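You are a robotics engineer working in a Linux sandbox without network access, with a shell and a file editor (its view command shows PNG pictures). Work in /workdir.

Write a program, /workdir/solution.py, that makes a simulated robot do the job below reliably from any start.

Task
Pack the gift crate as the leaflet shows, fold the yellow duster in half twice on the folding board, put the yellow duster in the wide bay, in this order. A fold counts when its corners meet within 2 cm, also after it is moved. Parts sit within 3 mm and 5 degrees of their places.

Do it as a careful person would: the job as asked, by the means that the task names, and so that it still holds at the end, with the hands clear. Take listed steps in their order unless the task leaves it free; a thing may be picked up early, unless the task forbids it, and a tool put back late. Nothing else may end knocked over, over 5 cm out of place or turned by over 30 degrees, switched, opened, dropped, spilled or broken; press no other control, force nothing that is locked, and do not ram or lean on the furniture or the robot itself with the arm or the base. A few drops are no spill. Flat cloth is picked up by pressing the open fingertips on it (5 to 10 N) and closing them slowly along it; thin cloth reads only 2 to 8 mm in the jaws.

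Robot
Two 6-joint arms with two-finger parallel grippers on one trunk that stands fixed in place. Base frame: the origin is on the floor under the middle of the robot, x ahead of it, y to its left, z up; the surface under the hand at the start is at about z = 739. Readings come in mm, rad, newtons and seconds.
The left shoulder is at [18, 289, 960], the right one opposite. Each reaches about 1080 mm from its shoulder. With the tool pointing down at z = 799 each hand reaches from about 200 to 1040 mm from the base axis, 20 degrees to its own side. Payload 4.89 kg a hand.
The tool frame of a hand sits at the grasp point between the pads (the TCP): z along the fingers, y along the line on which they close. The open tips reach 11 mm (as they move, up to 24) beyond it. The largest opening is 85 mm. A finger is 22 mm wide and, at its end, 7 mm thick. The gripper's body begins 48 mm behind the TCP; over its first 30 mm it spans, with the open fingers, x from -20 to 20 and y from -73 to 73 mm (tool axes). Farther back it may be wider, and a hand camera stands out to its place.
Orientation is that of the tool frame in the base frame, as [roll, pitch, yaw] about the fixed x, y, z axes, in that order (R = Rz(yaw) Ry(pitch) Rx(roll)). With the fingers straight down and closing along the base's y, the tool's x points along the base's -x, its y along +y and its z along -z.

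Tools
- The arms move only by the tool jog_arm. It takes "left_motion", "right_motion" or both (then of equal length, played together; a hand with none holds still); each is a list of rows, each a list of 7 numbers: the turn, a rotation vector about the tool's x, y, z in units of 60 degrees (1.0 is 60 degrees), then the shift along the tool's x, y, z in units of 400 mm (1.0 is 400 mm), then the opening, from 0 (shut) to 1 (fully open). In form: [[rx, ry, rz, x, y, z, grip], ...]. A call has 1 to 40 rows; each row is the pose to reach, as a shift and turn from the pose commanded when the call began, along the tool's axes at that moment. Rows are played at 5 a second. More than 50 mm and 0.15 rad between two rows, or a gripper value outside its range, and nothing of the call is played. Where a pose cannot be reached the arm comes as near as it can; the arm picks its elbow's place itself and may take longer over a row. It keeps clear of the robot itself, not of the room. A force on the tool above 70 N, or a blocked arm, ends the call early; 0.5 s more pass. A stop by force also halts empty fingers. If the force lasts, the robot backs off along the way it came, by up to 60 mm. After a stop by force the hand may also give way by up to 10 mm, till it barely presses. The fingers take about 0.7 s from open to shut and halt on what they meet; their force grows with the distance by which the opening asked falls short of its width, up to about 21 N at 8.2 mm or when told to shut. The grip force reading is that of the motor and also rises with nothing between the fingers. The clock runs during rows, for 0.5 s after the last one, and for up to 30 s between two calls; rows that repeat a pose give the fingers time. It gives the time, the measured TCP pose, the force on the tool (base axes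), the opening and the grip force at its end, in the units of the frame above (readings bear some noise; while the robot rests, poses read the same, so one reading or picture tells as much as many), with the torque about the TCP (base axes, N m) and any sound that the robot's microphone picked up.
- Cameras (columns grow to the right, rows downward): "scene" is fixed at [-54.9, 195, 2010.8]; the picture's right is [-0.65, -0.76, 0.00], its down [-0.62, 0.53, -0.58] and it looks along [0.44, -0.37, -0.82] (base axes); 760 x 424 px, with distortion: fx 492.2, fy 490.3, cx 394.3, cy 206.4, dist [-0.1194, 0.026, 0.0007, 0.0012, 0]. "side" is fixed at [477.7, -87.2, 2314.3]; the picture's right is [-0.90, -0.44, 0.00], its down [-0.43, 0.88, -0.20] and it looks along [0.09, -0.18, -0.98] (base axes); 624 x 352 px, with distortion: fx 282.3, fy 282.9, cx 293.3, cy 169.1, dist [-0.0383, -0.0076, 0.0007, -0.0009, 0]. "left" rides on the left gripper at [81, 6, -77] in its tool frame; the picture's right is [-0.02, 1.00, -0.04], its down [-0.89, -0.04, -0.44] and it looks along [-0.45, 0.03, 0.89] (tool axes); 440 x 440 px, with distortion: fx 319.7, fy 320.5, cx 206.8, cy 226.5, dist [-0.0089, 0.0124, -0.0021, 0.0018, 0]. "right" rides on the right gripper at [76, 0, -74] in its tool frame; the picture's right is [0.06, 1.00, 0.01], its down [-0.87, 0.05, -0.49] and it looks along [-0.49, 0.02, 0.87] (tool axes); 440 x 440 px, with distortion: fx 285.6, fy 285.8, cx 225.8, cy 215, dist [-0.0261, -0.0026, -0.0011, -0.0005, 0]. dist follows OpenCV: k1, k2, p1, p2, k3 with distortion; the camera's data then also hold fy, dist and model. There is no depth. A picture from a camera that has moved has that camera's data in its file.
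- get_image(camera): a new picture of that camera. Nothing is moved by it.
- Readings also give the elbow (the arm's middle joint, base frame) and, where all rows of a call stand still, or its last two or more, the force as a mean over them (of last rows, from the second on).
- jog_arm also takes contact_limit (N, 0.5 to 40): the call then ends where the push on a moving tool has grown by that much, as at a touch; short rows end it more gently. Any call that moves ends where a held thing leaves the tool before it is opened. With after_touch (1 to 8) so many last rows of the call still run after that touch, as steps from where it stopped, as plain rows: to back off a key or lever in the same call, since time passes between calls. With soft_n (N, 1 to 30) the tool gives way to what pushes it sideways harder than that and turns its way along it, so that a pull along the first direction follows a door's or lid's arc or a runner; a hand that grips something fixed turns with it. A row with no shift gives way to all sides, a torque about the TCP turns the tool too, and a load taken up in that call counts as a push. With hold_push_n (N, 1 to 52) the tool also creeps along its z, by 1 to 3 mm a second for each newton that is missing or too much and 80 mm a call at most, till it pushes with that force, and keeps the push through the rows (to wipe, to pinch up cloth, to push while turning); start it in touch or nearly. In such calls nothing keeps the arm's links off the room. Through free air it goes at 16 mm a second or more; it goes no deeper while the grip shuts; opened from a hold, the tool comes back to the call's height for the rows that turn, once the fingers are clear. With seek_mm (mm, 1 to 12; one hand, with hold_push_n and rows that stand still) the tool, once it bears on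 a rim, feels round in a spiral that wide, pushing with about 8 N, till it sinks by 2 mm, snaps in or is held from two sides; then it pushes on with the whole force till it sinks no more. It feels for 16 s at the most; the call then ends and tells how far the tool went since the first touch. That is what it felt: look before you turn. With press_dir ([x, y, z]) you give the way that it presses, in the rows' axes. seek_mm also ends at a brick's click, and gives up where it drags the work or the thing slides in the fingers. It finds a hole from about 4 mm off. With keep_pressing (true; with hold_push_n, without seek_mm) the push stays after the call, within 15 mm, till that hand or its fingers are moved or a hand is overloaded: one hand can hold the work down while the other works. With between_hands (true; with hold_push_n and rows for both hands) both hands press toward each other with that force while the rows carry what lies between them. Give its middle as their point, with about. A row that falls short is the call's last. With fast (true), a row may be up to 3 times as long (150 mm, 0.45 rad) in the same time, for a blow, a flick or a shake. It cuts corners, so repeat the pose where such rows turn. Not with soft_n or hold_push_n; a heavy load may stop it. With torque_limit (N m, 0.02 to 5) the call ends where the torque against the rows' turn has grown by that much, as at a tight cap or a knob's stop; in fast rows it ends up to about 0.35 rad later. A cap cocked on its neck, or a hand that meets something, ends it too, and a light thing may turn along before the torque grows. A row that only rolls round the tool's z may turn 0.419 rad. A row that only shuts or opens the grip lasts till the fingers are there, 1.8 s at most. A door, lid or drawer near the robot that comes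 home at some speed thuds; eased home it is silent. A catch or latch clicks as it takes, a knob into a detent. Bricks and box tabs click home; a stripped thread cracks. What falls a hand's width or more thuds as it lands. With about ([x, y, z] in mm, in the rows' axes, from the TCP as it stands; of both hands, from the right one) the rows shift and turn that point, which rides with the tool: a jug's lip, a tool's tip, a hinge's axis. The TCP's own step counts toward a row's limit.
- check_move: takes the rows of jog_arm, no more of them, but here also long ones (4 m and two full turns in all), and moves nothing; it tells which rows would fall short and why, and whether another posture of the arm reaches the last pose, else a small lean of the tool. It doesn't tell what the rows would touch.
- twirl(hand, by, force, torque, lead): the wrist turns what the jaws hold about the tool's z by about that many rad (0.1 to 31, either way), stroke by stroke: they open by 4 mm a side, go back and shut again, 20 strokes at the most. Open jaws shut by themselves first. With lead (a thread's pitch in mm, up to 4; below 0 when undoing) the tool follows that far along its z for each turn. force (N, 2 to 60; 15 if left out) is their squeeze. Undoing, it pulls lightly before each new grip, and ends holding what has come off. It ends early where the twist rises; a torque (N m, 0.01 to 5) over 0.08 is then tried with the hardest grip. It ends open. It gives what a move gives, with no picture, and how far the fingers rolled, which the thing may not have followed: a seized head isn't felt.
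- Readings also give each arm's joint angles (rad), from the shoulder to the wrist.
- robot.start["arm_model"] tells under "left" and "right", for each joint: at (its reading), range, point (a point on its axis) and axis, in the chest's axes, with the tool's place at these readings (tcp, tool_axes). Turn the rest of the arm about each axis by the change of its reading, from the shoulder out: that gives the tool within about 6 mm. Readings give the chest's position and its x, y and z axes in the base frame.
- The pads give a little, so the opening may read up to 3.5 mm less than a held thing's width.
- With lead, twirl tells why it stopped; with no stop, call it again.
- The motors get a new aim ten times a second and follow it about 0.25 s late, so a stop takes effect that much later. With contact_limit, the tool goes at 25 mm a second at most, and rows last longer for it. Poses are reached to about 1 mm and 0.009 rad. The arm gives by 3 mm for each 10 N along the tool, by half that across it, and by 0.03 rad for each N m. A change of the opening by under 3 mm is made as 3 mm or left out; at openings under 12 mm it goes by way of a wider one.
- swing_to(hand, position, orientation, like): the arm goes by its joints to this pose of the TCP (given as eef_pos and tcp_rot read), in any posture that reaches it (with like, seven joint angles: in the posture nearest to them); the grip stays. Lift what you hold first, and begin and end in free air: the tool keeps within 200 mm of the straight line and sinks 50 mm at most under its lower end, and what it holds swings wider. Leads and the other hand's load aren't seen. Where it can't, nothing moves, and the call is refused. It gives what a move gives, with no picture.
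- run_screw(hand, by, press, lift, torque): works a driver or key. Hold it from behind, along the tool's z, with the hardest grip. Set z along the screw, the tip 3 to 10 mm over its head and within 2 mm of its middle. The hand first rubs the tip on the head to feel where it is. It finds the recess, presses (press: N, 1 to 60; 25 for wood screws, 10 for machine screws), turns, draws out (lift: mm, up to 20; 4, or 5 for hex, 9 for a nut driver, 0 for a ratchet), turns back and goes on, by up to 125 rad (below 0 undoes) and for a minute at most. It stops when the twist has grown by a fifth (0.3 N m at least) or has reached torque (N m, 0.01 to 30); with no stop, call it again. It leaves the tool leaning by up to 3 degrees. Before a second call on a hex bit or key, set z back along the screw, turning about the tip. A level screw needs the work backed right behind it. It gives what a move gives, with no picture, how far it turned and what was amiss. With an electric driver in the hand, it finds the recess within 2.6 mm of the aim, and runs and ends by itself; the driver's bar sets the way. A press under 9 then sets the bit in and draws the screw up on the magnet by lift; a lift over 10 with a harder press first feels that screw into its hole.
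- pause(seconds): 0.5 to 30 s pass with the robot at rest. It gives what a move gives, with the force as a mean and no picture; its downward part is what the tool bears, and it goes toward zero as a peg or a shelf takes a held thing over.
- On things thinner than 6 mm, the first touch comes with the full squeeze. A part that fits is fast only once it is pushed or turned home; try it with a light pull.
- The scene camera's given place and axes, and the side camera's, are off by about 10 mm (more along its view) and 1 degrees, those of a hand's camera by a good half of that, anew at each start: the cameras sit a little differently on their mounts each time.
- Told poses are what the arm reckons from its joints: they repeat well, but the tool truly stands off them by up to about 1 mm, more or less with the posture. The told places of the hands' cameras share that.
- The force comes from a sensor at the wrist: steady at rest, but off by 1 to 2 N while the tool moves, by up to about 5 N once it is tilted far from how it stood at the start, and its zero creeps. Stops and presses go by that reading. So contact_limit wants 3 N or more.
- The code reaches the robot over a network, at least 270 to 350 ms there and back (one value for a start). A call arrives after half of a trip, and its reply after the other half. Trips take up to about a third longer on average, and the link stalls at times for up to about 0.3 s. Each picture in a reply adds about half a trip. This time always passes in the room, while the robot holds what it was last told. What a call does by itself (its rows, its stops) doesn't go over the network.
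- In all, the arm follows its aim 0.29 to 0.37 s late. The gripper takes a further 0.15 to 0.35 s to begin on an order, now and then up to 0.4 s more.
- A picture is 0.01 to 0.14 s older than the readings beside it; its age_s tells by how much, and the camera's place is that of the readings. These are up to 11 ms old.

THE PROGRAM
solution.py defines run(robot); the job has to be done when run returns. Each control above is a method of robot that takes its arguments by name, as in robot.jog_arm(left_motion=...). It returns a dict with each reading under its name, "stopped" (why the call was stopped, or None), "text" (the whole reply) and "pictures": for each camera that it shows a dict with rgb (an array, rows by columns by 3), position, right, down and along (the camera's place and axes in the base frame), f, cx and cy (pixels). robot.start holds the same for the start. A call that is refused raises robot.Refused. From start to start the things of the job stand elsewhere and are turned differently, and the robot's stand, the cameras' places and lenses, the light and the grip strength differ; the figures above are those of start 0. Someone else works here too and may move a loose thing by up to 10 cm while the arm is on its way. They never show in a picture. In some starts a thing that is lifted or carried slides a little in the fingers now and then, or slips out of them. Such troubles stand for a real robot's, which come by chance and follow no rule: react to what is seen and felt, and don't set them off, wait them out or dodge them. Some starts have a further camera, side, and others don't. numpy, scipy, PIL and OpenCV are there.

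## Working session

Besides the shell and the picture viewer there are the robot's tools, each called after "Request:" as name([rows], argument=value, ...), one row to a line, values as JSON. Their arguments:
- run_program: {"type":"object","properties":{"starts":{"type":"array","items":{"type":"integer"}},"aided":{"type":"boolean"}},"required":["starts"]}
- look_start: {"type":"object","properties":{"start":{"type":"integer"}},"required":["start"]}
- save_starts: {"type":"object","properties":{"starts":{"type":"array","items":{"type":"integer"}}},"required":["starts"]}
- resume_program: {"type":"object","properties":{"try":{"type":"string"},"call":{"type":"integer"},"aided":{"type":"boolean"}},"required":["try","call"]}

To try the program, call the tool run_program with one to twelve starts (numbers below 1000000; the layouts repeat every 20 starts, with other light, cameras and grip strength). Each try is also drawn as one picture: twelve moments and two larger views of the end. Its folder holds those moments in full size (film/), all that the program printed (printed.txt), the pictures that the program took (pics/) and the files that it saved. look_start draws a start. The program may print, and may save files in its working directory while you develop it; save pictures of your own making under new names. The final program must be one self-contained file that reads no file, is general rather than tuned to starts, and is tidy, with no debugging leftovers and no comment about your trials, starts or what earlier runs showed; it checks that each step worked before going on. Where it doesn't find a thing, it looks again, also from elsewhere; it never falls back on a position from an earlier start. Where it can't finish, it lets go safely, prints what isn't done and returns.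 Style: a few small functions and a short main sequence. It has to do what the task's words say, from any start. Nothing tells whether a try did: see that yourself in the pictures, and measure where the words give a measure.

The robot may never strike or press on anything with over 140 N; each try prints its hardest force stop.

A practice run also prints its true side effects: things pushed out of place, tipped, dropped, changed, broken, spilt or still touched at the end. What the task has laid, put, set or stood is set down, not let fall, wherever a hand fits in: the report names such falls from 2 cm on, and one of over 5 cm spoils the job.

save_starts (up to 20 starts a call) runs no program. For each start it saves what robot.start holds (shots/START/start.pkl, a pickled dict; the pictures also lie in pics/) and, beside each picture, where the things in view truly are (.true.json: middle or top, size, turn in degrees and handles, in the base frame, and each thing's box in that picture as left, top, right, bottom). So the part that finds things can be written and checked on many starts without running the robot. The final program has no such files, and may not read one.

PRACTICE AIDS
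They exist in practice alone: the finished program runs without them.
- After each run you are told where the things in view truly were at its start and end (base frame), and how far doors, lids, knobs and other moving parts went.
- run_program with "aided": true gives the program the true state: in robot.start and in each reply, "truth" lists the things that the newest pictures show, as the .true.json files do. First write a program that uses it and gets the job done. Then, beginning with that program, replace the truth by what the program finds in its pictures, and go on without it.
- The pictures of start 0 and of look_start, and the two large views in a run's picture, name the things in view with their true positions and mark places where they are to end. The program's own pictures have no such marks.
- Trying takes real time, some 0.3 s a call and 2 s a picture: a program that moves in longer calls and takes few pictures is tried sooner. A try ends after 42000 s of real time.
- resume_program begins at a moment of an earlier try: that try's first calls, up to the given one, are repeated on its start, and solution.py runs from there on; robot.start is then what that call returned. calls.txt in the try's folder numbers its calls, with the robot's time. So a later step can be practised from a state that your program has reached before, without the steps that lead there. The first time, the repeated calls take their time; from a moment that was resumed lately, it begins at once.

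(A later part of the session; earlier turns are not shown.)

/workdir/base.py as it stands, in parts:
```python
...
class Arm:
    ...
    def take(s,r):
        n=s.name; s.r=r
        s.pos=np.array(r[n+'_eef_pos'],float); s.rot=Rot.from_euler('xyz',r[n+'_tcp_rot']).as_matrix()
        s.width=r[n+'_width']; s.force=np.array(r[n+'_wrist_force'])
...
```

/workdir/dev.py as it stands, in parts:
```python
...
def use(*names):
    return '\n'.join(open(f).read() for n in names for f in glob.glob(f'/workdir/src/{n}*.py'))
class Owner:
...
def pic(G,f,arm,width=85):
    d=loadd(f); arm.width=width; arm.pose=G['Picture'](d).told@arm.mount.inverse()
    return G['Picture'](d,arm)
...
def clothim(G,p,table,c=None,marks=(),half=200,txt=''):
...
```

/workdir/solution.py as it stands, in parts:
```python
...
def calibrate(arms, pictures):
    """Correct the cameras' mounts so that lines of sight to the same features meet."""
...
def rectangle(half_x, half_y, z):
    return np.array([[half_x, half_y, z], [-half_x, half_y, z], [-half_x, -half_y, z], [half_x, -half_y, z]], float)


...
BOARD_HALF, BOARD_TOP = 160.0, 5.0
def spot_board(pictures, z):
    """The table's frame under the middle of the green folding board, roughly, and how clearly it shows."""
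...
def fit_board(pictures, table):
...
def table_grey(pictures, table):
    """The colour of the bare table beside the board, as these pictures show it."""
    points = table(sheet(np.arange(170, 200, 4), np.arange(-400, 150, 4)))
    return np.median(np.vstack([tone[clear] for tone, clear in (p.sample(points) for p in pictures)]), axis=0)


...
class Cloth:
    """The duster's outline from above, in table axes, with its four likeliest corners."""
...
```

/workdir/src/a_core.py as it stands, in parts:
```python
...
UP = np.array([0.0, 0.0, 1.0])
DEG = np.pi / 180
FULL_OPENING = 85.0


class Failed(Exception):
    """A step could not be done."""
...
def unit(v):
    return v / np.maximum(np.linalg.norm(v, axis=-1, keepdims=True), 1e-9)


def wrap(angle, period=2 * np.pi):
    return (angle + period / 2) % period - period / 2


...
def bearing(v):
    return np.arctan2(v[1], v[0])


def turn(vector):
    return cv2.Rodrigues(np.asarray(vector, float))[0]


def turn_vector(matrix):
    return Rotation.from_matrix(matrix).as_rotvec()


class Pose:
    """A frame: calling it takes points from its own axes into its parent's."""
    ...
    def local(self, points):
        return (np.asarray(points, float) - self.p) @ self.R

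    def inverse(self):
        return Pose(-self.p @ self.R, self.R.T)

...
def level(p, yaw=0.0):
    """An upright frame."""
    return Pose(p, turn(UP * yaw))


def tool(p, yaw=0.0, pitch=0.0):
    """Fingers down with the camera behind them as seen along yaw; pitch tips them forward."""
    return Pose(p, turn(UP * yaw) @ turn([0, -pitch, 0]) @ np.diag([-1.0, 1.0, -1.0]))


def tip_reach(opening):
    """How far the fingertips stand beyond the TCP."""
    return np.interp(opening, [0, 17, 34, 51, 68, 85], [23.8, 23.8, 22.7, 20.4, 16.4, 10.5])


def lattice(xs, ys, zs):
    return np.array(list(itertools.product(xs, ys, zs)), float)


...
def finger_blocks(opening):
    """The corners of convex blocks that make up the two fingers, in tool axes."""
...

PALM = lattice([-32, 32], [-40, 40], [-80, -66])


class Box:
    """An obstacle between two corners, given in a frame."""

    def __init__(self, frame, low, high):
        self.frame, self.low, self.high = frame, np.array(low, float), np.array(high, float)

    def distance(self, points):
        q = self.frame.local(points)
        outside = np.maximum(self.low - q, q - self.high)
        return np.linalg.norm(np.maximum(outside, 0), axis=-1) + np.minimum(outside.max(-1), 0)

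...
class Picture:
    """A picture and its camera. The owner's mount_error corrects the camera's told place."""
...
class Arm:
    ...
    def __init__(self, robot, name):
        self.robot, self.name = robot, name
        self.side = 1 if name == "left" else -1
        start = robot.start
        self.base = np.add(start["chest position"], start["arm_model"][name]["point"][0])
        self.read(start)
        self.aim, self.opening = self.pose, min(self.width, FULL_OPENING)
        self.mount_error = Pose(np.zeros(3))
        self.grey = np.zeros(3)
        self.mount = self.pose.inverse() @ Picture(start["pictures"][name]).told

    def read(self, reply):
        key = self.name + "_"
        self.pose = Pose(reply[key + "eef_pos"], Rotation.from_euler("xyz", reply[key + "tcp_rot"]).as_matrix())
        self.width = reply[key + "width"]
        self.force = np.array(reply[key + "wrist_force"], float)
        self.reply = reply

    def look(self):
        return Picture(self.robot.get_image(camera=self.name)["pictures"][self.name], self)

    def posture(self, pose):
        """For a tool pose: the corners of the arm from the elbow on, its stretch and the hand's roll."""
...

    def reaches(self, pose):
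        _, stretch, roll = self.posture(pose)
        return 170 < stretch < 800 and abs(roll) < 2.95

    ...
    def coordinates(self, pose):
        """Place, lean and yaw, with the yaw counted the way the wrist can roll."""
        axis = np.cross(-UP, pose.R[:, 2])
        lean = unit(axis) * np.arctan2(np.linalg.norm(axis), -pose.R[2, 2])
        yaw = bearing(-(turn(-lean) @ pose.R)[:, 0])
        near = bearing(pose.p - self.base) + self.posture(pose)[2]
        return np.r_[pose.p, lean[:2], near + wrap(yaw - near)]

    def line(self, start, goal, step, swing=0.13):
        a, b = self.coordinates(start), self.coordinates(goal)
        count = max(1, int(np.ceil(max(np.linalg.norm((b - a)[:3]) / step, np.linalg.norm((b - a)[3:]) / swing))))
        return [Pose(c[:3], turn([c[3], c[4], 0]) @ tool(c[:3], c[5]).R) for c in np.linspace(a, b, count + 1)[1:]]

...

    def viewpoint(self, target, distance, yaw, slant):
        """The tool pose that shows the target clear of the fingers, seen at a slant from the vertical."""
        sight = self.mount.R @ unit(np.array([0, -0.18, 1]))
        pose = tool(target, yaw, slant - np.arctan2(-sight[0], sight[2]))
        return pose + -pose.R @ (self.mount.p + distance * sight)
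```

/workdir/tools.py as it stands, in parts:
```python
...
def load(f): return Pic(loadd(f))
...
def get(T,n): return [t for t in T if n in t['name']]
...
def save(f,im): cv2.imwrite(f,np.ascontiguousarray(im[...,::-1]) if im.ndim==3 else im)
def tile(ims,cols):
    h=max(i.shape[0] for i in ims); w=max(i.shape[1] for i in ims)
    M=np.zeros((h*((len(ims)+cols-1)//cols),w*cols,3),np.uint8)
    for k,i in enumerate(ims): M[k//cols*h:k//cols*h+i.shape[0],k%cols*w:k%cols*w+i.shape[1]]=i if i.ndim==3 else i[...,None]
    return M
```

View /workdir/v/a.png

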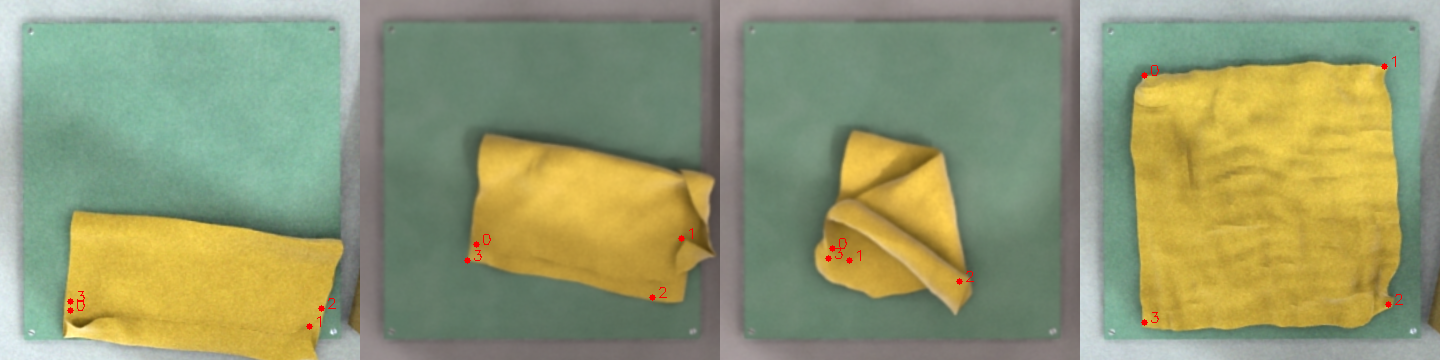

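```bash
cd /workdir
python3 - <<'E'
s=open('src/a_core.py').read()
a=s.index('    def line(self'); b=s.index('    def viewpoint')
s=s[:a]+'''    def steps(self, start, goal, step):
        """How many rows the way takes, at so many mm a row."""
        way = self.coordinates(goal) - self.coordinates(start)
        swing = 0.13 if step <= SLOW else 0.3
        return max(1, int(np.ceil(max(np.linalg.norm(way[:3]) / step, np.linalg.norm(way[3:]) / swing))))

    def line(self, start, goal, count):
        way = np.linspace(self.coordinates(start), self.coordinates(goal), count + 1)[1:]
        return [Pose(c[:3], turn([c[3], c[4], 0]) @ tool(c[:3], c[5]).R) for c in way]

    def rows(self, poses, openings):
        steps = [self.aim.inverse() @ pose for pose in poses]
        return [[*map(float, turn_vector(s.R) / (60 * DEG)), *map(float, s.p / 400), float(w / FULL_OPENING)]
                for s, w in zip(steps, openings)]

    def play(self, poses, opening=None, **options):
        return play({self: poses}, opening, **options)

    def move(self, *goals, **options):
        return move({self: goals}, **options)

'''+s[b:]+'''

def play(paths, opening=None, **options):
    """Run one arm or both through their poses. Returns why they stopped early, or None."""
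    total, done = len(next(iter(paths.values()))), 0
    openings = {arm: np.broadcast_to(arm.opening if opening is None else opening, total) for arm in paths}
    while done < total:
        end = done + 1
        while end < min(total, done + 40) and all(np.trace(arm.aim.R.T @ paths[arm][end].R) > -0.6 for arm in paths):
            end += 1
        rows = {arm.name + "_motion": arm.rows(paths[arm][done:end], openings[arm][done:end]) for arm in paths}
        reply = next(iter(paths)).robot.jog_arm(**rows, **options)
        for arm, poses in paths.items():
            arm.read(reply)
            arm.opening = openings[arm][end - 1]
            arm.aim = arm.pose if reply["stopped"] or "hold_push_n" in options else poses[end - 1]
        if reply["stopped"]:
            return reply["stopped"]
        done = end
    return None


def move(goals, opening=None, step=SLOW, **options):
    """Move one arm or both, in step, along straight lines through their goals."""
    paths = {arm: [arm.aim] for arm in goals}
    for stage in zip(*goals.values()):
        count = max(arm.steps(paths[arm][-1], goal, step) for arm, goal in zip(goals, stage))
        for arm, goal in zip(goals, stage):
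            paths[arm] += arm.line(paths[arm][-1], goal, count)
    if step > SLOW:
        options["fast"] = True
    return play({arm: poses[1:] for arm, poses in paths.items()}, opening, **options)
'''
s=s.replace('FULL_OPENING = 85.0\n','FULL_OPENING = 85.0\nSLOW, BRISK = 45.0, 80.0  # mm a row\n')
s=s.replace('''PALM = lattice([-32, 32], [-40, 40], [-80, -66])
''','''PALM = lattice([-32, 32], [-40, 40], [-80, -66])
CAMERA_AND_PLUG = np.vstack([lattice([60, 85, 112], [-25, 0, 25], [-105, -68]), lattice([-58], [-20, 20], [-72])])


def hand_points(opening):
    """Points all over the outside of the hand, in tool axes."""
    blocks = finger_blocks(opening)
    return np.vstack(blocks + [(block[:4] + block[4:]) / 2 for block in blocks] + [PALM, CAMERA_AND_PLUG])
''')
open('src/a_core.py','w').write(s)
E
cat > src/e_bench.py <<'E'


# ---------------------------------------------------------------- getting about

CRATE_AREA, RACK_AREA, GOODS_AREA = [30, -285, 25], [104, -509, 35], [-90, -530, 35]  # where to look, in table axes


class Bench:
    """The two arms, and what is known about the table and the things on it."""

    def __init__(self, robot):
        self.robot = robot
        self.arms = self.left, self.right = Arm(robot, "left"), Arm(robot, "right")
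        self.table = self.crate = None
        self.parts = []

    def other(self, arm):
        return self.right if arm is self.left else self.left

    def furniture(self):
        """The shelf beside the table, the wall behind it and the room that the leaflet may take."""
        return [Box(self.table, [65, -1500, -700], [600, -688, 1200]),
                Box(self.table, [490, -1500, -700], [900, 1500, 1200]),
                Box(self.table @ Pose([215, -285, 0], turn([0, 0.62, 0])), [0, -260, 0], [200, 260, 345])]

    def room(self, arm, pose):
        """How far the arm stays from the furniture."""
        spheres, hand = arm.spheres(pose), pose(hand_points(60))
        return min(min(box.distance(spheres).min() - 45, box.distance(hand).min() + 15) for box in self.furniture())

    def aloft(self, pose, height):
        """The pose, raised if need be till all of the hand is this high over the table."""
        return pose + UP * max(0, self.table.p[2] + height - pose(hand_points(0))[:, 2].min())

    def route(self, arm, start, goal, height):
        """Stops on a way over the things on the table that keeps off the furniture, or None."""
        up, over = self.aloft(start, height), self.aloft(goal, height)
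        front = self.table([-130, -330, height + 70])
        for detour in ([], [Pose(front, up.R)], [Pose(front, over.R)], [Pose(front, up.R), Pose(front, over.R)]):
            stops = [start, up, *detour, over, goal]
            poses = [pose for a, b in zip(stops, stops[1:]) for pose in arm.line(a, b, arm.steps(a, b, BRISK))]
            least = min(20, self.room(arm, start) - 2)
            if all(arm.reaches(pose, slack=1) and self.room(arm, pose) > least for pose in poses):
                return poses
        return None

    def travel(self, arm, goal, opening=None, height=115, step=BRISK):
        """Go to a pose in free air; the other arm makes way. Returns why the arm stopped early, or None."""
        arm.aim = arm.pose
        poses = self.route(arm, arm.pose, goal, height)
        if poses is None:
            raise Failed(f"the {arm.name} arm has no free way")
        if self.crowded(arm, poses):
            self.park(self.other(arm))
        return arm.move(*poses, opening=opening, step=step + 0.01 * (step > SLOW))

    def crowded(self, arm, poses):
        other = self.other(arm)
        theirs = np.vstack([other.spheres(other.pose), other.pose.p])
        ours = np.vstack([np.vstack([arm.spheres(pose), pose.p]) for pose in poses])
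        return np.linalg.norm(ours[:, None] - theirs, axis=-1).min() < 200 and not self.parked(other)

    def parked(self, arm):
        return np.linalg.norm(arm.pose.p - arm.rest.p) < 20

    def park(self, arm):
        if not self.parked(arm):
            arm.aim = arm.pose
            arm.move(*(self.route(arm, arm.pose, arm.rest, 130) or [self.aloft(arm.pose, 130)]), step=BRISK + 0.01)

    def view(self, arm, target, distance, yaw, slant):
        """A picture of a place given in table axes, from near the direction asked for, or None."""
        for more in (0, 8, 16, 24):
            pose = arm.viewpoint(self.table(target), distance, self.table.yaw + yaw * DEG, (slant + more) * DEG)
            pose = self.aloft(pose, 105)
            if arm.reaches(pose) and self.room(arm, pose) > 35 and self.route(arm, arm.pose, pose, 105):
                self.travel(arm, pose, FULL_OPENING, 105)
                return arm.look()
        return None

    def views(self, arm, target, directions):
        pictures = [self.view(arm, target, *direction) for direction in directions]
        return [picture for picture in pictures if picture]


def find_table(bench):
    """Place the table by its folding board, seen from above; look further round if it isn't under the left hand."""
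    arm, rough_z = bench.left, 740
    pictures = [Picture(bench.robot.start["pictures"]["left"], arm)]
    places = [[550, 300, rough_z], [550, 500, rough_z], [650, 150, rough_z], [450, 350, rough_z]]
    for place in places:
        table, clearness = spot_board(pictures, rough_z)
        poses = [arm.viewpoint(table.p if clearness > 0.3 else place, 420, 0, slant * DEG) for slant in (0, 10, 20, 30)]
        pose = next(filter(arm.reaches, poses), poses[-1])
        if bench.crowded(arm, [pose]):
            bench.right.move(bench.right.pose + [350 - bench.right.pose.p[0], 0, 0])
        arm.move(pose, step=BRISK)
        pictures.append(arm.look())
        table, clearness = spot_board(pictures[-1:], rough_z)
        if clearness > 0.55:
            bench.table = fit_board(pictures, table)[0]
            return pictures
    raise Failed("the folding board is not to be seen")


def circle_crate(bench, arm):
    """Pictures of the crate's part of the table from all round."""
    ahead = (bearing(bench.table(CRATE_AREA) - arm.base) - bench.table.yaw) / DEG
    return bench.views(arm, CRATE_AREA, [(330, ahead - 100, 10), (300, ahead - 60, 38), (400, ahead - 20, 5),
                                         (330, ahead + 20, 40), (280, ahead + 60, 30), (330, ahead + 100, 10),
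                                         (380, 0, 0)])
E
python3 - <<'E'
s=open('/workdir/src/a_core.py').read()
s=s.replace('''    def reaches(self, pose):
        _, stretch, roll = self.posture(pose)
        return 170 < stretch < 800 and abs(roll) < 2.95''','''    def reaches(self, pose, slack=0):
        _, stretch, roll = self.posture(pose)
        return 170 < stretch < 800 + 8 * slack and abs(roll) < 2.92 + 0.08 * slack''')
s=s.replace('''        self.read(start)
''','''        self.rest = tool(self.base + [300, self.side * 60, 100])
        self.read(start)
''')
open('/workdir/src/a_core.py','w').write(s)
E
cat > src/h_cloth.py <<'E'


# ---------------------------------------------------------------- spreading and folding the duster

DUSTER = 270.0
SPREAD = rectangle(DUSTER / 2, DUSTER / 2, 0)[:, :2] + [-12, -12]  # where its corners go, in table axes
FAR_LEFT, NEAR_LEFT, NEAR_RIGHT, FAR_RIGHT = range(4)
BITE = 24.0
VARIANT = {"f1": 0, "f2": 0, "carry": 0}


def see_duster(bench):
    bench.park(bench.right)
    return Cloth(bench.view(bench.left, [0, 0, 0], 400, 0, 0), bench.table, [bench.crate.bulk()])


def fingertips(bench, place, height, yaw, pitch=0.0):
    """The pose with the shut fingertips this high over a place on the board; angles in degrees, in table axes."""
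    pose = bench.table @ tool([*place, BOARD_TOP + height], yaw * DEG, pitch * DEG)
    return pose + -pose.R @ [np.clip(pitch / 2, -8, 8), 0, tip_reach(0)]


def lean_to_reach(bench, arm, place, height, yaw, least=0):
    """Like fingertips, with the hand leaning away from its camera as far as it must to get there."""
    for pitch in range(least, -51, -2):
        pose = fingertips(bench, place, height, yaw, pitch)
        if arm.reaches(pose) and arm.reaches(pose + UP * max(0, 60 - height)):
            return pose
    raise Failed(f"the duster lies out of the {arm.name} hand's reach")


def pinch(grips, bite=BITE):
    """Press the open fingertips on the cloth and shut them along it. Tells whether each hand got some."""
    move({arm: [pose + 40 * UP, pose + 8 * UP] for arm, pose in grips.items()}, bite, 30)
    play({arm: [arm.aim] * 13 for arm in grips}, np.r_[[bite] * 6, np.linspace(bite, 0, 6)[1:], 0, 0], hold_push_n=6)
    move({arm: [arm.aim + 12 * UP] for arm in grips}, step=6)
    for arm in grips:
        arm.aim = arm.pose
    return all(arm.width > 0.4 for arm in grips)


def let_go(outward):
    """Open the hands and brush the pinched corners flat on the way out."""
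    move({arm: [arm.aim] * 3 + [arm.aim + (way * along + UP * up) for along, up in ((12, 1), (24, 4), (30, 50))]
          for arm, way in outward.items()}, 22, 15)


def named_corners(cloth):
    square = SPREAD - SPREAD.mean(0)
    return min((np.roll(cloth.corners, k, 0) for k in range(4)), key=lambda q: ((q - q.mean(0) - square) ** 2).sum())


def pull_corner(bench, cloth, which):
    """Drag a corner of the heap out to its place."""
    arm, tip = bench.left, named_corners(cloth)[which]
    near = cloth.outline[np.linalg.norm(cloth.outline - tip, axis=1) < 35]
    inward = unit(unit(near.mean(0) - tip) + 0.5 * unit(cloth.middle - tip))
    out = unit(SPREAD[which] - SPREAD.mean(0))
    yaw = wrap(bearing(inward) / DEG + 110, 180) - 20
    end_yaw = yaw + np.clip(wrap(bearing(-out) - bearing(inward)) / DEG, -40, 40)
    grip, goal = fingertips(bench, tip + 18 * inward, 0, yaw), SPREAD[which] - 18 * out
    bench.travel(arm, grip + 70 * UP, 34, 70)
    if pinch({arm: grip}, 34):
        arm.move(grip + 50 * UP, fingertips(bench, goal - 25 * out, 40, end_yaw), fingertips(bench, goal, 5, end_yaw), step=25)
    let_go({arm: 0.4 * bench.table.R[:, :2] @ out})


def take_corners(bench, grips):
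    """Pinch the duster with both hands."""
    for arm, pose in grips.items():
        arm.aim = arm.pose
        way = bench.route(arm, arm.pose, pose + 60 * UP, 115 if arm is bench.right else 60)
        if way is None or arm.move(*way, opening=BITE, step=BRISK + 0.01):
            raise Failed(f"the {arm.name} hand does not get to the duster")
    return pinch(grips)


def far_grips(bench, cloth):
    corners = named_corners(cloth)
    across = unit(corners[FAR_LEFT] - corners[FAR_RIGHT])
    along = np.array([across[1], -across[0]])
    a, b = ((12, 22), (20, 14))[VARIANT["f1"]]
    places = {bench.left: corners[FAR_LEFT] - a * along - b * across, bench.right: corners[FAR_RIGHT] - a * along + b * across}
    yaws = {bench.left: (0, -90)[VARIANT["f1"]], bench.right: (195, -112)[VARIANT["f1"]]}
    return places, yaws, a, b


def shake_out(bench, cloth):
    """Lift the duster by its far corners so that it hangs out, and lay it down flat toward the robot."""
    places, yaws, a, b = far_grips(bench, cloth)

    def hands(x, height, half):
        return {arm: lean_to_reach(bench, arm, [x, SPREAD[:, 1].mean() + arm.side * half], height, yaws[arm]) for arm in places}

    def through(*stages, **options):
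        return move({arm: [hands(*stage)[arm] for stage in stages] for arm in places}, **options)

    if take_corners(bench, {arm: lean_to_reach(bench, arm, places[arm], 0, yaws[arm]) for arm in places}):
        half = min(np.linalg.norm(places[bench.left] - places[bench.right]) / 2 - 14, 100)
        through((60, 150, half), (60, 300, half), step=30)
        through((60, 300, DUSTER / 2), step=4, contact_limit=3)
        half = np.linalg.norm(bench.left.pose([0, 0, 24]) - bench.right.pose([-8, 0, 24])) / 2 - 4
        note("stretch", half, bench.left.width, bench.right.width, bench.left.force, bench.right.force)
        far, near = SPREAD[FAR_LEFT, 0], SPREAD[NEAR_LEFT, 0]
        through((far + 15, 280, half), (near + 70, 65, half), (near + a + 4, 5, half), step=20)
    let_go({arm: bench.table.R @ [-0.7, 0.4 * arm.side, 0] for arm in places})


def fold(bench, starts, ends, yaws, leans):
    """Carry two corners over in an arc and lay them on the corners opposite."""
    if take_corners(bench, {arm: lean_to_reach(bench, arm, starts[arm], 0, yaws[arm], leans[arm]) for arm in starts}):
        paths = {}
        for arm, start in starts.items():
            way = ends[arm] - start
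            paths[arm] = [lean_to_reach(bench, arm, start + way * (t + (1 - np.cos(np.pi * t)) / 2) / 2,
                                        0.38 * np.linalg.norm(way) * np.sin(np.pi * t) + 7 * t, yaws[arm], leans[arm])
                          for t in np.linspace(0, 1, 21)[1:]]
        note("fold", move(paths), [(arm.width, bench.table.local(arm.pose([0, 0, 24])).round()) for arm in starts])
    let_go({arm: 0.7 * bench.table.R[:, :2] @ unit(ends[arm] - starts[arm]) for arm in starts})


def fold_duster(bench):
    left, right = bench.arms
    cloth = see_duster(bench)
    waiting = [0, 1, 2, 3]
    while waiting:
        gaps = np.linalg.norm(named_corners(cloth) - SPREAD, axis=1)
        which = max(waiting, key=lambda k: gaps[k])
        waiting.remove(which)
        if gaps[which] > 55:
            pull_corner(bench, cloth, which)
            cloth = see_duster(bench)
    for _ in range(2):
        shake_out(bench, cloth)
        cloth = see_duster(bench)
    starts, yaws, a, b = far_grips(bench, cloth)
    q = named_corners(cloth)
    fold(bench, starts, {left: q[NEAR_LEFT] + [a, -b - 8], right: q[NEAR_RIGHT] + [a, b + 8]}, yaws, {left: 0, right: 0})
    q = named_corners(see_duster(bench))
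    a, b = 12, 20
    fold(bench, {left: q[FAR_LEFT] + [-b, -a], right: q[NEAR_LEFT] + [b, -a]},
         {left: q[FAR_RIGHT] + [-b - 3, a], right: q[NEAR_RIGHT] + [b + 3, a]}, {left: -90, right: -105}, {left: 20, right: -20})
    cloth = see_duster(bench)
    q = named_corners(cloth)
    bay = bench.table.inverse() @ bench.crate.bay()
    if VARIANT["carry"]:
        out, yaw, reach = unit(np.array([-1.0, -1])), 45, 70
        place = q[NEAR_RIGHT] - 26 * out
    else:
        out, yaw, reach = np.array([0.0, -1]), 0, 42
        place = (q[NEAR_RIGHT] + q[FAR_RIGHT]) / 2 - 24 * out
    grip = fingertips(bench, place, 0, yaw)
    bench.travel(left, grip + 70 * UP, 36, 70)
    pinch({left: grip}, 36)
    turned = yaw + bay.yaw / DEG
    way = bay.R[:2, :2] @ out
    left.move(fingertips(bench, place - 50 * out, 90, yaw), fingertips(bench, place - 90 * out, 240, yaw),
              fingertips(bench, bay.p[:2] - way * (reach + 15), 240, turned), step=25)
    left.look()
    left.move(*[fingertips(bench, bay.p[:2] + way * along, height, turned)
                for along, height in ((-reach - 15, 2 * reach + 15), (reach * 0.4, reach * 0.75), (reach, 10))], step=15)
    let_go({left: np.zeros(3)})
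    bench.view(left, bay.p, 300, 0, 0)
E
cat > debug.py <<'E'

# ---- development hooks
import json as _json, sys as _sys
np.set_printoptions(precision=2,suppress=True,linewidth=200)
LOG={'looks':[],'notes':[]}; STATE={}
def note(*a):
    b=STATE.get('bench'); t=max(x.reply['t'] for x in b.arms) if b else 0
    open('notes.txt','a').write(f'{t:.0f} '+' '.join(str(x) for x in a).replace('array','').replace('np.float64','')+'\n')
def _look(self):
    r=self.robot.get_image(camera=self.name); f=_sys._getframe(1); names=[]
    while f and len(names)<5: names.append(f.f_code.co_name); f=f.f_back
    b=STATE.get('bench')
    LOG['looks'].append({'arm':self.name,'width':self.width,'by':names,'tag':STATE.get('tag'),'truth':r.get('truth'),'t':self.reply['t'],
        'err':[self.mount_error.p.tolist(),self.mount_error.R.tolist()],'grey':list(map(float,self.grey)),'mount':[self.mount.p.tolist(),self.mount.R.tolist()],
        'table':[*b.table.p,b.table.yaw] if b and b.table else None})
    _json.dump(LOG,open('log.json','w'))
    return Picture(r['pictures'][self.name],self)
Arm.look=_look
_init=Bench.__init__
def _i(self,robot): _init(self,robot); STATE['bench']=self
Bench.__init__=_i
_play=play
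def play(paths,opening=None,**o):
    s=_play(paths,opening,**o)
    for a,p in paths.items():
        e=a.pose.p-p[-1].p
        if (s and 'changed by' not in s) or (not s and np.linalg.norm(e)>4 and 'hold_push_n' not in o): note('!!',a.name,s,e,_sys._getframe(2).f_code.co_name,_sys._getframe(3).f_code.co_name)
    t=next(iter(paths)).reply['text']
    for l in t.split('\n'):
        if 'sound' in l or 'heard' in l or 'short' in l[:60]: note('>>',l[:160])
    return s
def true(name):
    for l in LOG['looks'][::-1]:
        T=[t for t in l['truth'] or [] if name in t['name']]
        if T: return T
E
cat > ex6.py <<'E'

def run(robot):
    b=Bench(robot); L,R=b.arms; pics=find_table(b); b.park(R); own={}
    for arm in b.arms:
        STATE['tag']='cal'; own[arm]=circle_crate(b,arm); pics+=own[arm]
        STATE['tag']='leaf'; pics+=b.views(arm,[300,-440,95],[(260,-arm.side*20,45)])
        STATE['tag']='rack'; pics+=b.views(arm,RACK_AREA,[(260,0,35),(260,-arm.side*45,20),(300,0,5)])
        if arm is L: b.park(L)
    STATE['tag']='goods'; pics+=b.views(R,GOODS_AREA,[(350,0,0),(350,60,20),(350,-60,20),(350,0,25)])+b.views(R,[130,-610,35],[(350,-30,35),(350,0,45)])
    truth={t['name']+str(t.get('centre') if 'duster' not in t['name'] else ''):t for l in LOG['looks'] for t in l['truth']}
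    calibrate(b.arms,pics); b.table=fit_board(pics[:9],b.table)[0]; L.grey=table_grey(own[L],b.table)
    truth.setdefault('folding boardNone',{'name':'folding board','top':list(b.table.p+5*UP),'yaw':b.table.yaw/DEG-90})
    _json.dump({'log':[l['tag'] or 'board' for l in LOG['looks']],'truth':list(truth.values())},open('survey.json','w'))
    STATE['tag']='cloth'; c=true('crate')[0]; y=(c['yaw']+90)*DEG; s=c['size'][0]/176; F=level([*c['centre'][:2],b.table.p[2]],y)
    class C:
        bulk=lambda _:Box(F,[-158*s,-95*s,0],[158*s,95*s,50*s]); bay=lambda _:F@Pose([-56*s,0,5.5*s])
    b.crate=C(); k=int(abs(robot.start['left_eef_pos'][0])*10); VARIANT.update(f1=k%2,carry=k//2%2); note(VARIANT)
    fold_duster(b)
E
cat src/*.py debug.py ex6.py > solution.py
cat > t_cloth.py <<'E'
from dev import *
exec(use('a_','b_','c_','g_'))
rows=[]; sc=float(sys.argv[1]); last=int(sys.argv[2])
for d in sys.argv[3:]:
    s=d.split('start')[1]; ims=[]
    for p,l in looks(globals(),d):
        if not any('duster' in n for n in l['by']): continue
        table=level(l['table'][:3],l['table'][3]); T=get(l['truth'] or [],'duster'); C=table.local(T[0]['own_corners']) if T else np.zeros((0,3)); op=T[0]['lies_open'] if T else ''
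        if l['width']<50: ims.append(p.rgb[::-1,::-1][20:420,20:420])
        elif 'see_duster' not in l['by']: o=np.array([-60,-285,0]); ims.append(cv2.resize(clothim(globals(),p,table@Pose(o),None,C-o,140,txt=f'bay {op}'),(400,400)))
        else:
            try: c=Cloth(p,table,[Box(table,[-300,-500,0],[300,-175,50])])
            except Failed: c=None
            ims.append(clothim(globals(),p,table,c,C,txt=f'{s} t{l["t"]:.0f} {op} {c.area//100 if c else 0}'))
    rows+=ims[-last:]
save('v/a.png',cv2.resize(tile(rows,min(len(rows),int(1600/400/sc))),None,fx=sc,fy=sc,interpolation=cv2.INTER_AREA))
E
cat >> dev.py <<'E'
def looks(G,d):
    import numpy as np
    J=json.load(open(d+'/log.json')); fs=[f for f in sorted(glob.glob(d+'/pics/*.png'),key=lambda f:int(f.split('/')[-1].split('_')[0])) if '/000_' not in f and f.split('_')[-1] in('left.png','right.png')][-len(J['looks']):]
    for f,l in zip(fs,J['looks']):
        o=Owner(l['arm'],G['Pose'],np); o.mount_error=G['Pose'](l['err'][0],np.array(l['err'][1])); o.mount=G['Pose'](l['mount'][0],np.array(l['mount'][1])); o.grey=np.array(l['grey'])
        p=pic(G,f,o,l['width']); p.file=f; yield p,l
E
python3 -c "import solution"
```

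```text
(no output)
```

Request:
run_program(starts=[10,12,13,14], aided=true)

```text
start 10: the program crashed; ended at 248 s after 111 calls; force stops 0; side effects: duster is still touched; picture: runs/008_start10/film.png
truly, at the start (base frame, mm): long pale divider middle [532.0, -216.0, 764.0], turned 81.0 degrees; short dark divider middle [568.0, -222.0, 764.0], turned -99.0 degrees; long pale divider middle [677.0, -239.0, 764.0], turned -99.0 degrees; short dark divider middle [604.0, -227.0, 764.0], turned -99.0 degrees; name board middle [643.0, -220.0, 764.0], turned 79.0 degrees; feed bottle middle [402.0, -130.0, 785.0], turned -2.0 degrees; twine spool middle [503.0, -115.0, 772.0], turned 140.0 degrees; oil bottle middle [508.0, -338.0, 785.0], turned -96.0 degrees; seedling pot middle [574.0, -341.0, 771.0], turned 100.0 degrees; wax jar middle [459.0, -165.0, 771.0], turned 77.0 degrees; seedling pot middle [367.0, -243.0, 771.0], turned 83.0 degrees; yellow duster middle [582.0, 302.0, 760.0], its own corners [[636.0, 367.0, 743.0], [676.0, 305.0, 747.0], [487.0, 250.0, 743.0], [546.0, 374.0, 743.0]], 30% lying open; wide bay top [458.0, 22.0, 743.0], turned -97.0 degrees; wooden pot middle [695.0, -550.0, 1207.0], turned -97.0 degrees; gift crate middle [520.0, 14.0, 763.0], turned -97.0 degrees; leaflet middle [822.0, -36.0, 862.0], turned -98.0 degrees
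truly, at the end (base frame, mm): long pale divider middle [532.0, -216.0, 764.0], turned 81.0 degrees; short dark divider middle [568.0, -222.0, 764.0], turned -99.0 degrees; long pale divider middle [677.0, -239.0, 764.0], turned -99.0 degrees; short dark divider middle [604.0, -227.0, 764.0], turned -99.0 degrees; name board middle [643.0, -220.0, 764.0], turned 79.0 degrees; feed bottle middle [402.0, -130.0, 785.0], turned -2.0 degrees; twine spool middle [503.0, -115.0, 772.0], turned 140.0 degrees; oil bottle middle [508.0, -338.0, 785.0], turned -96.0 degrees; seedling pot middle [574.0, -341.0, 771.0], turned 100.0 degrees; wax jar middle [459.0, -165.0, 771.0], turned 77.0 degrees; seedling pot middle [367.0, -243.0, 771.0], turned 83.0 degrees; yellow duster middle [622.0, 239.0, 953.0], its own corners [[657.0, 378.0, 1041.0], [635.0, 189.0, 1028.0], [627.0, 141.0, 844.0], [651.0, 324.0, 829.0]], 15% lying open; folding board top [582.0, 292.0, 742.0], turned -99.0 degrees; wide bay top [458.0, 22.0, 743.0], turned -97.0 degrees; gift crate middle [520.0, 14.0, 763.0], turned -97.0 degrees; leaflet middle [822.0, -36.0, 862.0], turned -98.0 degrees
Traceback (most recent call last):
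  File "solution.py", line 851, in run
    fold_duster(b)
    ~~~~~~~~~~~^^^
  File "solution.py", line 769, in fold_duster
    shake_out(bench, cloth)
    ~~~~~~~~~^^^^^^^^^^^^^^
  File "solution.py", line 740, in shake_out
    through((far + 15, 280, half), (near + 70, 65, half), (near + a + 4, 5, half), step=20)
    ~~~~~~~^^^^^^^^^^^^^^^^^^^^^^^^^^^^^^^^^^^^^^^^^^^^^^^^^^^^^^^^^^^^^^^^^^^^^^^^^^^^^^^^
  File "solution.py", line 731, in through
    return move({arm: [hands(*stage)[arm] for stage in stages] for arm in places}, **options)
                       ~~~~~^^^^^^^^
  File "solution.py", line 728, in hands
    return {arm: lean_to_reach(bench, arm, [x, SPREAD[:, 1].mean() + arm.side * half], height, yaws[arm]) for arm in places}
                 ~~~~~~~~~~~~~^^^^^^^^^^^^^^^^^^^^^^^^^^^^^^^^^^^^^^^^^^^^^^^^^^^^^^^^^^^^^^^^^^^^^^^^^^^
  File "solution.py", line 664, in lean_to_reach
    raise Failed(f"the duster lies out of the {arm.name} hand's reach")
<run_path>.Failed: the duster lies out of the right hand's reach

start 12: the program ran to its end; ended at 304 s after 132 calls; force stops 0; side effects: none; picture: runs/008_start12/film.png
truly, at the start (base frame, mm): long pale divider middle [787.0, -36.0, 762.0], turned -83.0 degrees; short dark divider middle [718.0, -39.0, 762.0], turned -82.0 degrees; long pale divider middle [821.0, -24.0, 762.0], turned -82.0 degrees; short dark divider middle [752.0, -34.0, 762.0], turned -82.0 degrees; name board middle [686.0, -59.0, 762.0], turned -80.0 degrees; feed bottle middle [648.0, -156.0, 781.0], turned -92.0 degrees; twine spool middle [552.0, -135.0, 769.0], turned 79.0 degrees; oil bottle middle [441.0, 40.0, 781.0], turned -143.0 degrees; seedling pot middle [507.0, -2.0, 769.0], turned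 -78.0 degrees; wax jar middle [622.0, 29.0, 768.0], turned 40.0 degrees; seedling pot middle [628.0, -66.0, 769.0], turned 106.0 degrees; yellow duster middle [552.0, 407.0, 759.0], its own corners [[613.0, 500.0, 759.0], [636.0, 434.0, 754.0], [448.0, 333.0, 742.0], [559.0, 476.0, 753.0]], 29% lying open; folding board top [577.0, 456.0, 742.0], turned -82.0 degrees; wide bay top [535.0, 164.0, 742.0], turned -90.0 degrees; gift crate middle [595.0, 164.0, 761.0], turned -90.0 degrees; leaflet middle [950.0, 227.0, 863.0], turned -75.0 degrees
truly, at the end (base frame, mm): long pale divider middle [787.0, -36.0, 762.0], turned -83.0 degrees; short dark divider middle [718.0, -39.0, 762.0], turned -82.0 degrees; long pale divider middle [821.0, -24.0, 762.0], turned -82.0 degrees; short dark divider middle [752.0, -34.0, 762.0], turned -82.0 degrees; name board middle [686.0, -59.0, 762.0], turned -80.0 degrees; feed bottle middle [648.0, -156.0, 781.0], turned -92.0 degrees; twine spool middle [552.0, -135.0, 769.0], turned 79.0 degrees; oil bottle middle [441.0, 40.0, 781.0], turned -143.0 degrees; seedling pot middle [507.0, -2.0, 769.0], turned -78.0 degrees; wax jar middle [622.0, 29.0, 768.0], turned 40.0 degrees; seedling pot middle [628.0, -66.0, 769.0], turned 106.0 degrees; yellow duster middle [554.0, 208.0, 760.0], its own corners [[643.0, 191.0, 744.0], [653.0, 267.0, 737.0], [456.0, 316.0, 742.0], [491.0, 194.0, 760.0]], 42% lying open; folding board top [577.0, 456.0, 742.0], turned -82.0 degrees; wide bay top [536.0, 156.0, 742.0], turned -89.0 degrees; gift crate middle [595.0, 157.0, 761.0], turned -89.0 degrees; leaflet middle [950.0, 227.0, 863.0], turned -75.0 degrees

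start 13: the program crashed; ended at 185 s after 95 calls; force stops 0; side effects: duster is still touched; picture: runs/008_start13/film.png
truly, at the start (base frame, mm): long pale divider middle [829.0, 63.0, 772.0], turned -77.0 degrees; short dark divider middle [761.0, 48.0, 772.0], turned -77.0 degrees; long pale divider middle [727.0, 40.0, 772.0], turned 103.0 degrees; short dark divider middle [795.0, 56.0, 772.0], turned -77.0 degrees; name board middle [863.0, 71.0, 772.0], turned 103.0 degrees; feed bottle middle [584.0, -3.0, 792.0], turned 75.0 degrees; twine spool middle [658.0, -40.0, 780.0], turned 153.0 degrees; oil bottle middle [597.0, -100.0, 792.0], turned 27.0 degrees; seedling pot middle [533.0, -33.0, 779.0], turned -76.0 degrees; wax jar middle [559.0, 80.0, 779.0], turned -110.0 degrees; seedling pot middle [660.0, 96.0, 779.0], turned 20.0 degrees; yellow duster middle [571.0, 527.0, 769.0], its own corners [[622.0, 634.0, 770.0], [665.0, 566.0, 757.0], [501.0, 420.0, 753.0], [473.0, 575.0, 753.0]], 37% lying open; wide bay top [562.0, 227.0, 753.0], turned -79.0 degrees; gift crate middle [621.0, 238.0, 771.0], turned -79.0 degrees
truly, at the end (base frame, mm): long pale divider middle [829.0, 63.0, 772.0], turned -77.0 degrees; short dark divider middle [761.0, 48.0, 772.0], turned -77.0 degrees; long pale divider middle [727.0, 40.0, 772.0], turned 103.0 degrees; short dark divider middle [795.0, 56.0, 772.0], turned -77.0 degrees; name board middle [863.0, 71.0, 772.0], turned 103.0 degrees; feed bottle middle [584.0, -3.0, 792.0], turned 75.0 degrees; twine spool middle [658.0, -40.0, 780.0], turned 153.0 degrees; oil bottle middle [597.0, -100.0, 792.0], turned 27.0 degrees; seedling pot middle [533.0, -33.0, 779.0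], turned -76.0 degrees; wax jar middle [559.0, 80.0, 779.0], turned -110.0 degrees; seedling pot middle [660.0, 96.0, 779.0], turned 20.0 degrees; yellow duster middle [549.0, 514.0, 755.0], its own corners [[641.0, 660.0, 753.0], [665.0, 429.0, 753.0], [436.0, 427.0, 753.0], [416.0, 604.0, 753.0]], 80% lying open; folding board top [583.0, 531.0, 752.0], turned -77.0 degrees; wide bay top [562.0, 227.0, 753.0], turned -79.0 degrees; gift crate middle [621.0, 238.0, 771.0], turned -79.0 degrees; leaflet middle [977.0, 222.0, 887.0], turned -72.0 degrees
Traceback (most recent call last):
  File "solution.py", line 851, in run
    fold_duster(b)
    ~~~~~~~~~~~^^^
  File "solution.py", line 769, in fold_duster
    shake_out(bench, cloth)
    ~~~~~~~~~^^^^^^^^^^^^^^
  File "solution.py", line 735, in shake_out
    through((60, 150, half), (60, 300, half), step=30)
    ~~~~~~~^^^^^^^^^^^^^^^^^^^^^^^^^^^^^^^^^^^^^^^^^^^
  File "solution.py", line 731, in through
    return move({arm: [hands(*stage)[arm] for stage in stages] for arm in places}, **options)
                       ~~~~~^^^^^^^^
  File "solution.py", line 728, in hands
    return {arm: lean_to_reach(bench, arm, [x, SPREAD[:, 1].mean() + arm.side * half], height, yaws[arm]) for arm in places}
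                 ~~~~~~~~~~~~~^^^^^^^^^^^^^^^^^^^^^^^^^^^^^^^^^^^^^^^^^^^^^^^^^^^^^^^^^^^^^^^^^^^^^^^^^^^
  File "solution.py", line 664, in lean_to_reach
    raise Failed(f"the duster lies out of the {arm.name} hand's reach")
<run_path>.Failed: the duster lies out of the right hand's reach

start 14: the program ran to its end; ended at 357 s after 142 calls; force stops 1, the hardest at 82 N; side effects: none; picture: runs/008_start14/film.png
truly, at the start (base frame, mm): long pale divider middle [785.0, -79.0, 776.0], turned -86.0 degrees; short dark divider middle [713.0, -75.0, 776.0], turned -84.0 degrees; long pale divider middle [751.0, -88.0, 776.0], turned 97.0 degrees; short dark divider middle [820.0, -64.0, 776.0], turned 96.0 degrees; name board middle [677.0, -78.0, 776.0], turned -84.0 degrees; feed bottle middle [514.0, -119.0, 796.0], turned -104.0 degrees; twine spool middle [600.0, -24.0, 783.0], turned -82.0 degrees; oil bottle middle [497.0, -200.0, 796.0], turned 105.0 degrees; seedling pot middle [617.0, -189.0, 783.0], turned -56.0 degrees; wax jar middle [510.0, -30.0, 782.0], turned -107.0 degrees; seedling pot middle [606.0, -104.0, 783.0], turned -79.0 degrees; yellow duster middle [613.0, 396.0, 772.0], its own corners [[679.0, 491.0, 769.0], [695.0, 417.0, 769.0], [538.0, 304.0, 755.0], [510.0, 427.0, 755.0]], 33% lying open; folding board top [595.0, 426.0, 755.0], turned -84.0 degrees; wide bay top [555.0, 130.0, 756.0], turned -90.0 degrees; gift crate middle [616.0, 130.0, 775.0], turned -90.0 degrees; wooden pot middle [918.0, -361.0, 1217.0], turned -82.0 degrees
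truly, at the end (base frame, mm): long pale divider middle [785.0, -79.0, 776.0], turned -86.0 degrees; short dark divider middle [713.0, -75.0, 776.0], turned -84.0 degrees; long pale divider middle [751.0, -88.0, 776.0], turned 97.0 degrees; short dark divider middle [820.0, -64.0, 776.0], turned 96.0 degrees; name board middle [677.0, -78.0, 776.0], turned -84.0 degrees; feed bottle middle [514.0, -119.0, 796.0], turned -104.0 degrees; twine spool middle [600.0, -24.0, 783.0], turned -82.0 degrees; oil bottle middle [497.0, -200.0, 796.0], turned 105.0 degrees; seedling pot middle [617.0, -189.0, 783.0], turned -56.0 degrees; wax jar middle [510.0, -30.0, 782.0], turned -107.0 degrees; seedling pot middle [606.0, -104.0, 783.0], turned -79.0 degrees; yellow duster middle [587.0, 173.0, 775.0], its own corners [[624.0, 242.0, 758.0], [594.0, 129.0, 761.0], [556.0, 77.0, 774.0], [610.0, 262.0, 770.0]], 23% lying open; folding board top [595.0, 426.0, 755.0], turned -84.0 degrees; wide bay top [555.0, 130.0, 756.0], turned -90.0 degrees; gift crate middle [616.0, 130.0, 775.0], turned -90.0 degrees; leaflet middle [955.0, 153.0, 876.0], turned -88.0 degrees
```

```bash
cd /workdir; tail -n 20 runs/008*/notes.txt | cut -c1-220; python3 t_cloth.py 0.4 20 runs/008*
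```

```text
==> runs/008_start10/notes.txt <==
88 {'f1': 1, 'f2': 0, 'carry': 1}
199 !! right None [ 0.28 -1.8  -3.91] pinch take_corners
248 stretch 85.4489592252585 1.6 2.9 [0.  0.1 0.4] [ 0.  -0.3  0.2]

==> runs/008_start12/notes.txt <==
84 {'f1': 0, 'f2': 0, 'carry': 0}
167 !! right None [ 0.1 -1.1 -4.8] pinch take_corners
187 !! right None [ 4.05 -1.12  1.68] pinch take_corners
199 !! right None [-0.2 -0.1 -5.8] pinch take_corners
238 !! right None [1.9 1.  3.6] move park
249 !! right None [ 2.44 -2.12 -5.62] move take_corners
252 !! right None [ 2.94 -2.52 -5.22] pinch take_corners
260 !! right None [ 0.4  0.  -4.9] pinch take_corners
265 fold None [(1.6, ([ 120., -155.,   14.])), (1.6, ([ -86., -160.,   16.]))]

==> runs/008_start13/notes.txt <==
76 {'f1': 0, 'f2': 0, 'carry': 1}
185 !! right None [ 0.9 -0.3 -4.6] pinch take_corners

==> runs/008_start14/notes.txt <==
85 {'f1': 0, 'f2': 0, 'carry': 0}
145 !! left None [ 0.16 -0.07  4.29] move pull_corner
181 !! right None [ 1.75 -3.85 -2.71] move take_corners
184 !! right None [ 1.65 -2.55 -3.11] pinch take_corners
198 stretch 93.3699643977145 0.8 1.3 [ 0.2 -1.9 -0.6] [-0.1  1.9 -0.2]
224 !! right None [-3.56 -0.84 -1.82] move take_corners
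225 !! right None [-3.86 -0.64 -2.42] pinch take_corners
241 !! right None [ 0.2 -0.8 -4.5] pinch take_corners
261 !! right None [-2.55 -2.53 -6.12] move take_corners
263 !! right None [-2.25 -2.83 -6.02] pinch take_corners
283 fold None [(0.8, ([-154.,   90.,   13.])), (3.9, ([-169., -110.,   12.]))]
302 !! right None [ 3.29 -5.32 34.48] move take_corners
304 !! left stopped in row 3 (right hand): the force on the tool passed its limit at 82 N (the readings are from after the stop) (hand on the other arm); the commanded pose is now the measured one [ 0.67  7.89 -4.81] pin
304 !! right stopped in row 3 (right hand): the force on the tool passed its limit at 82 N (the readings are from after the stop) (hand on the other arm); the commanded pose is now the measured one [ 3.99 -5.42 39.18] pi
319 !! left stopped in row 2 (left hand): the held thing left the tool; the commanded pose is now the measured one [-1.  -0.7 -2.1] pinch take_corners
319 !! right stopped in row 2 (left hand): the held thing left the tool; the commanded pose is now the measured one [ 1.1 -0.3 -1.8] pinch take_corners
326 !! right None [-5.8  0.9 -1. ] move park
```

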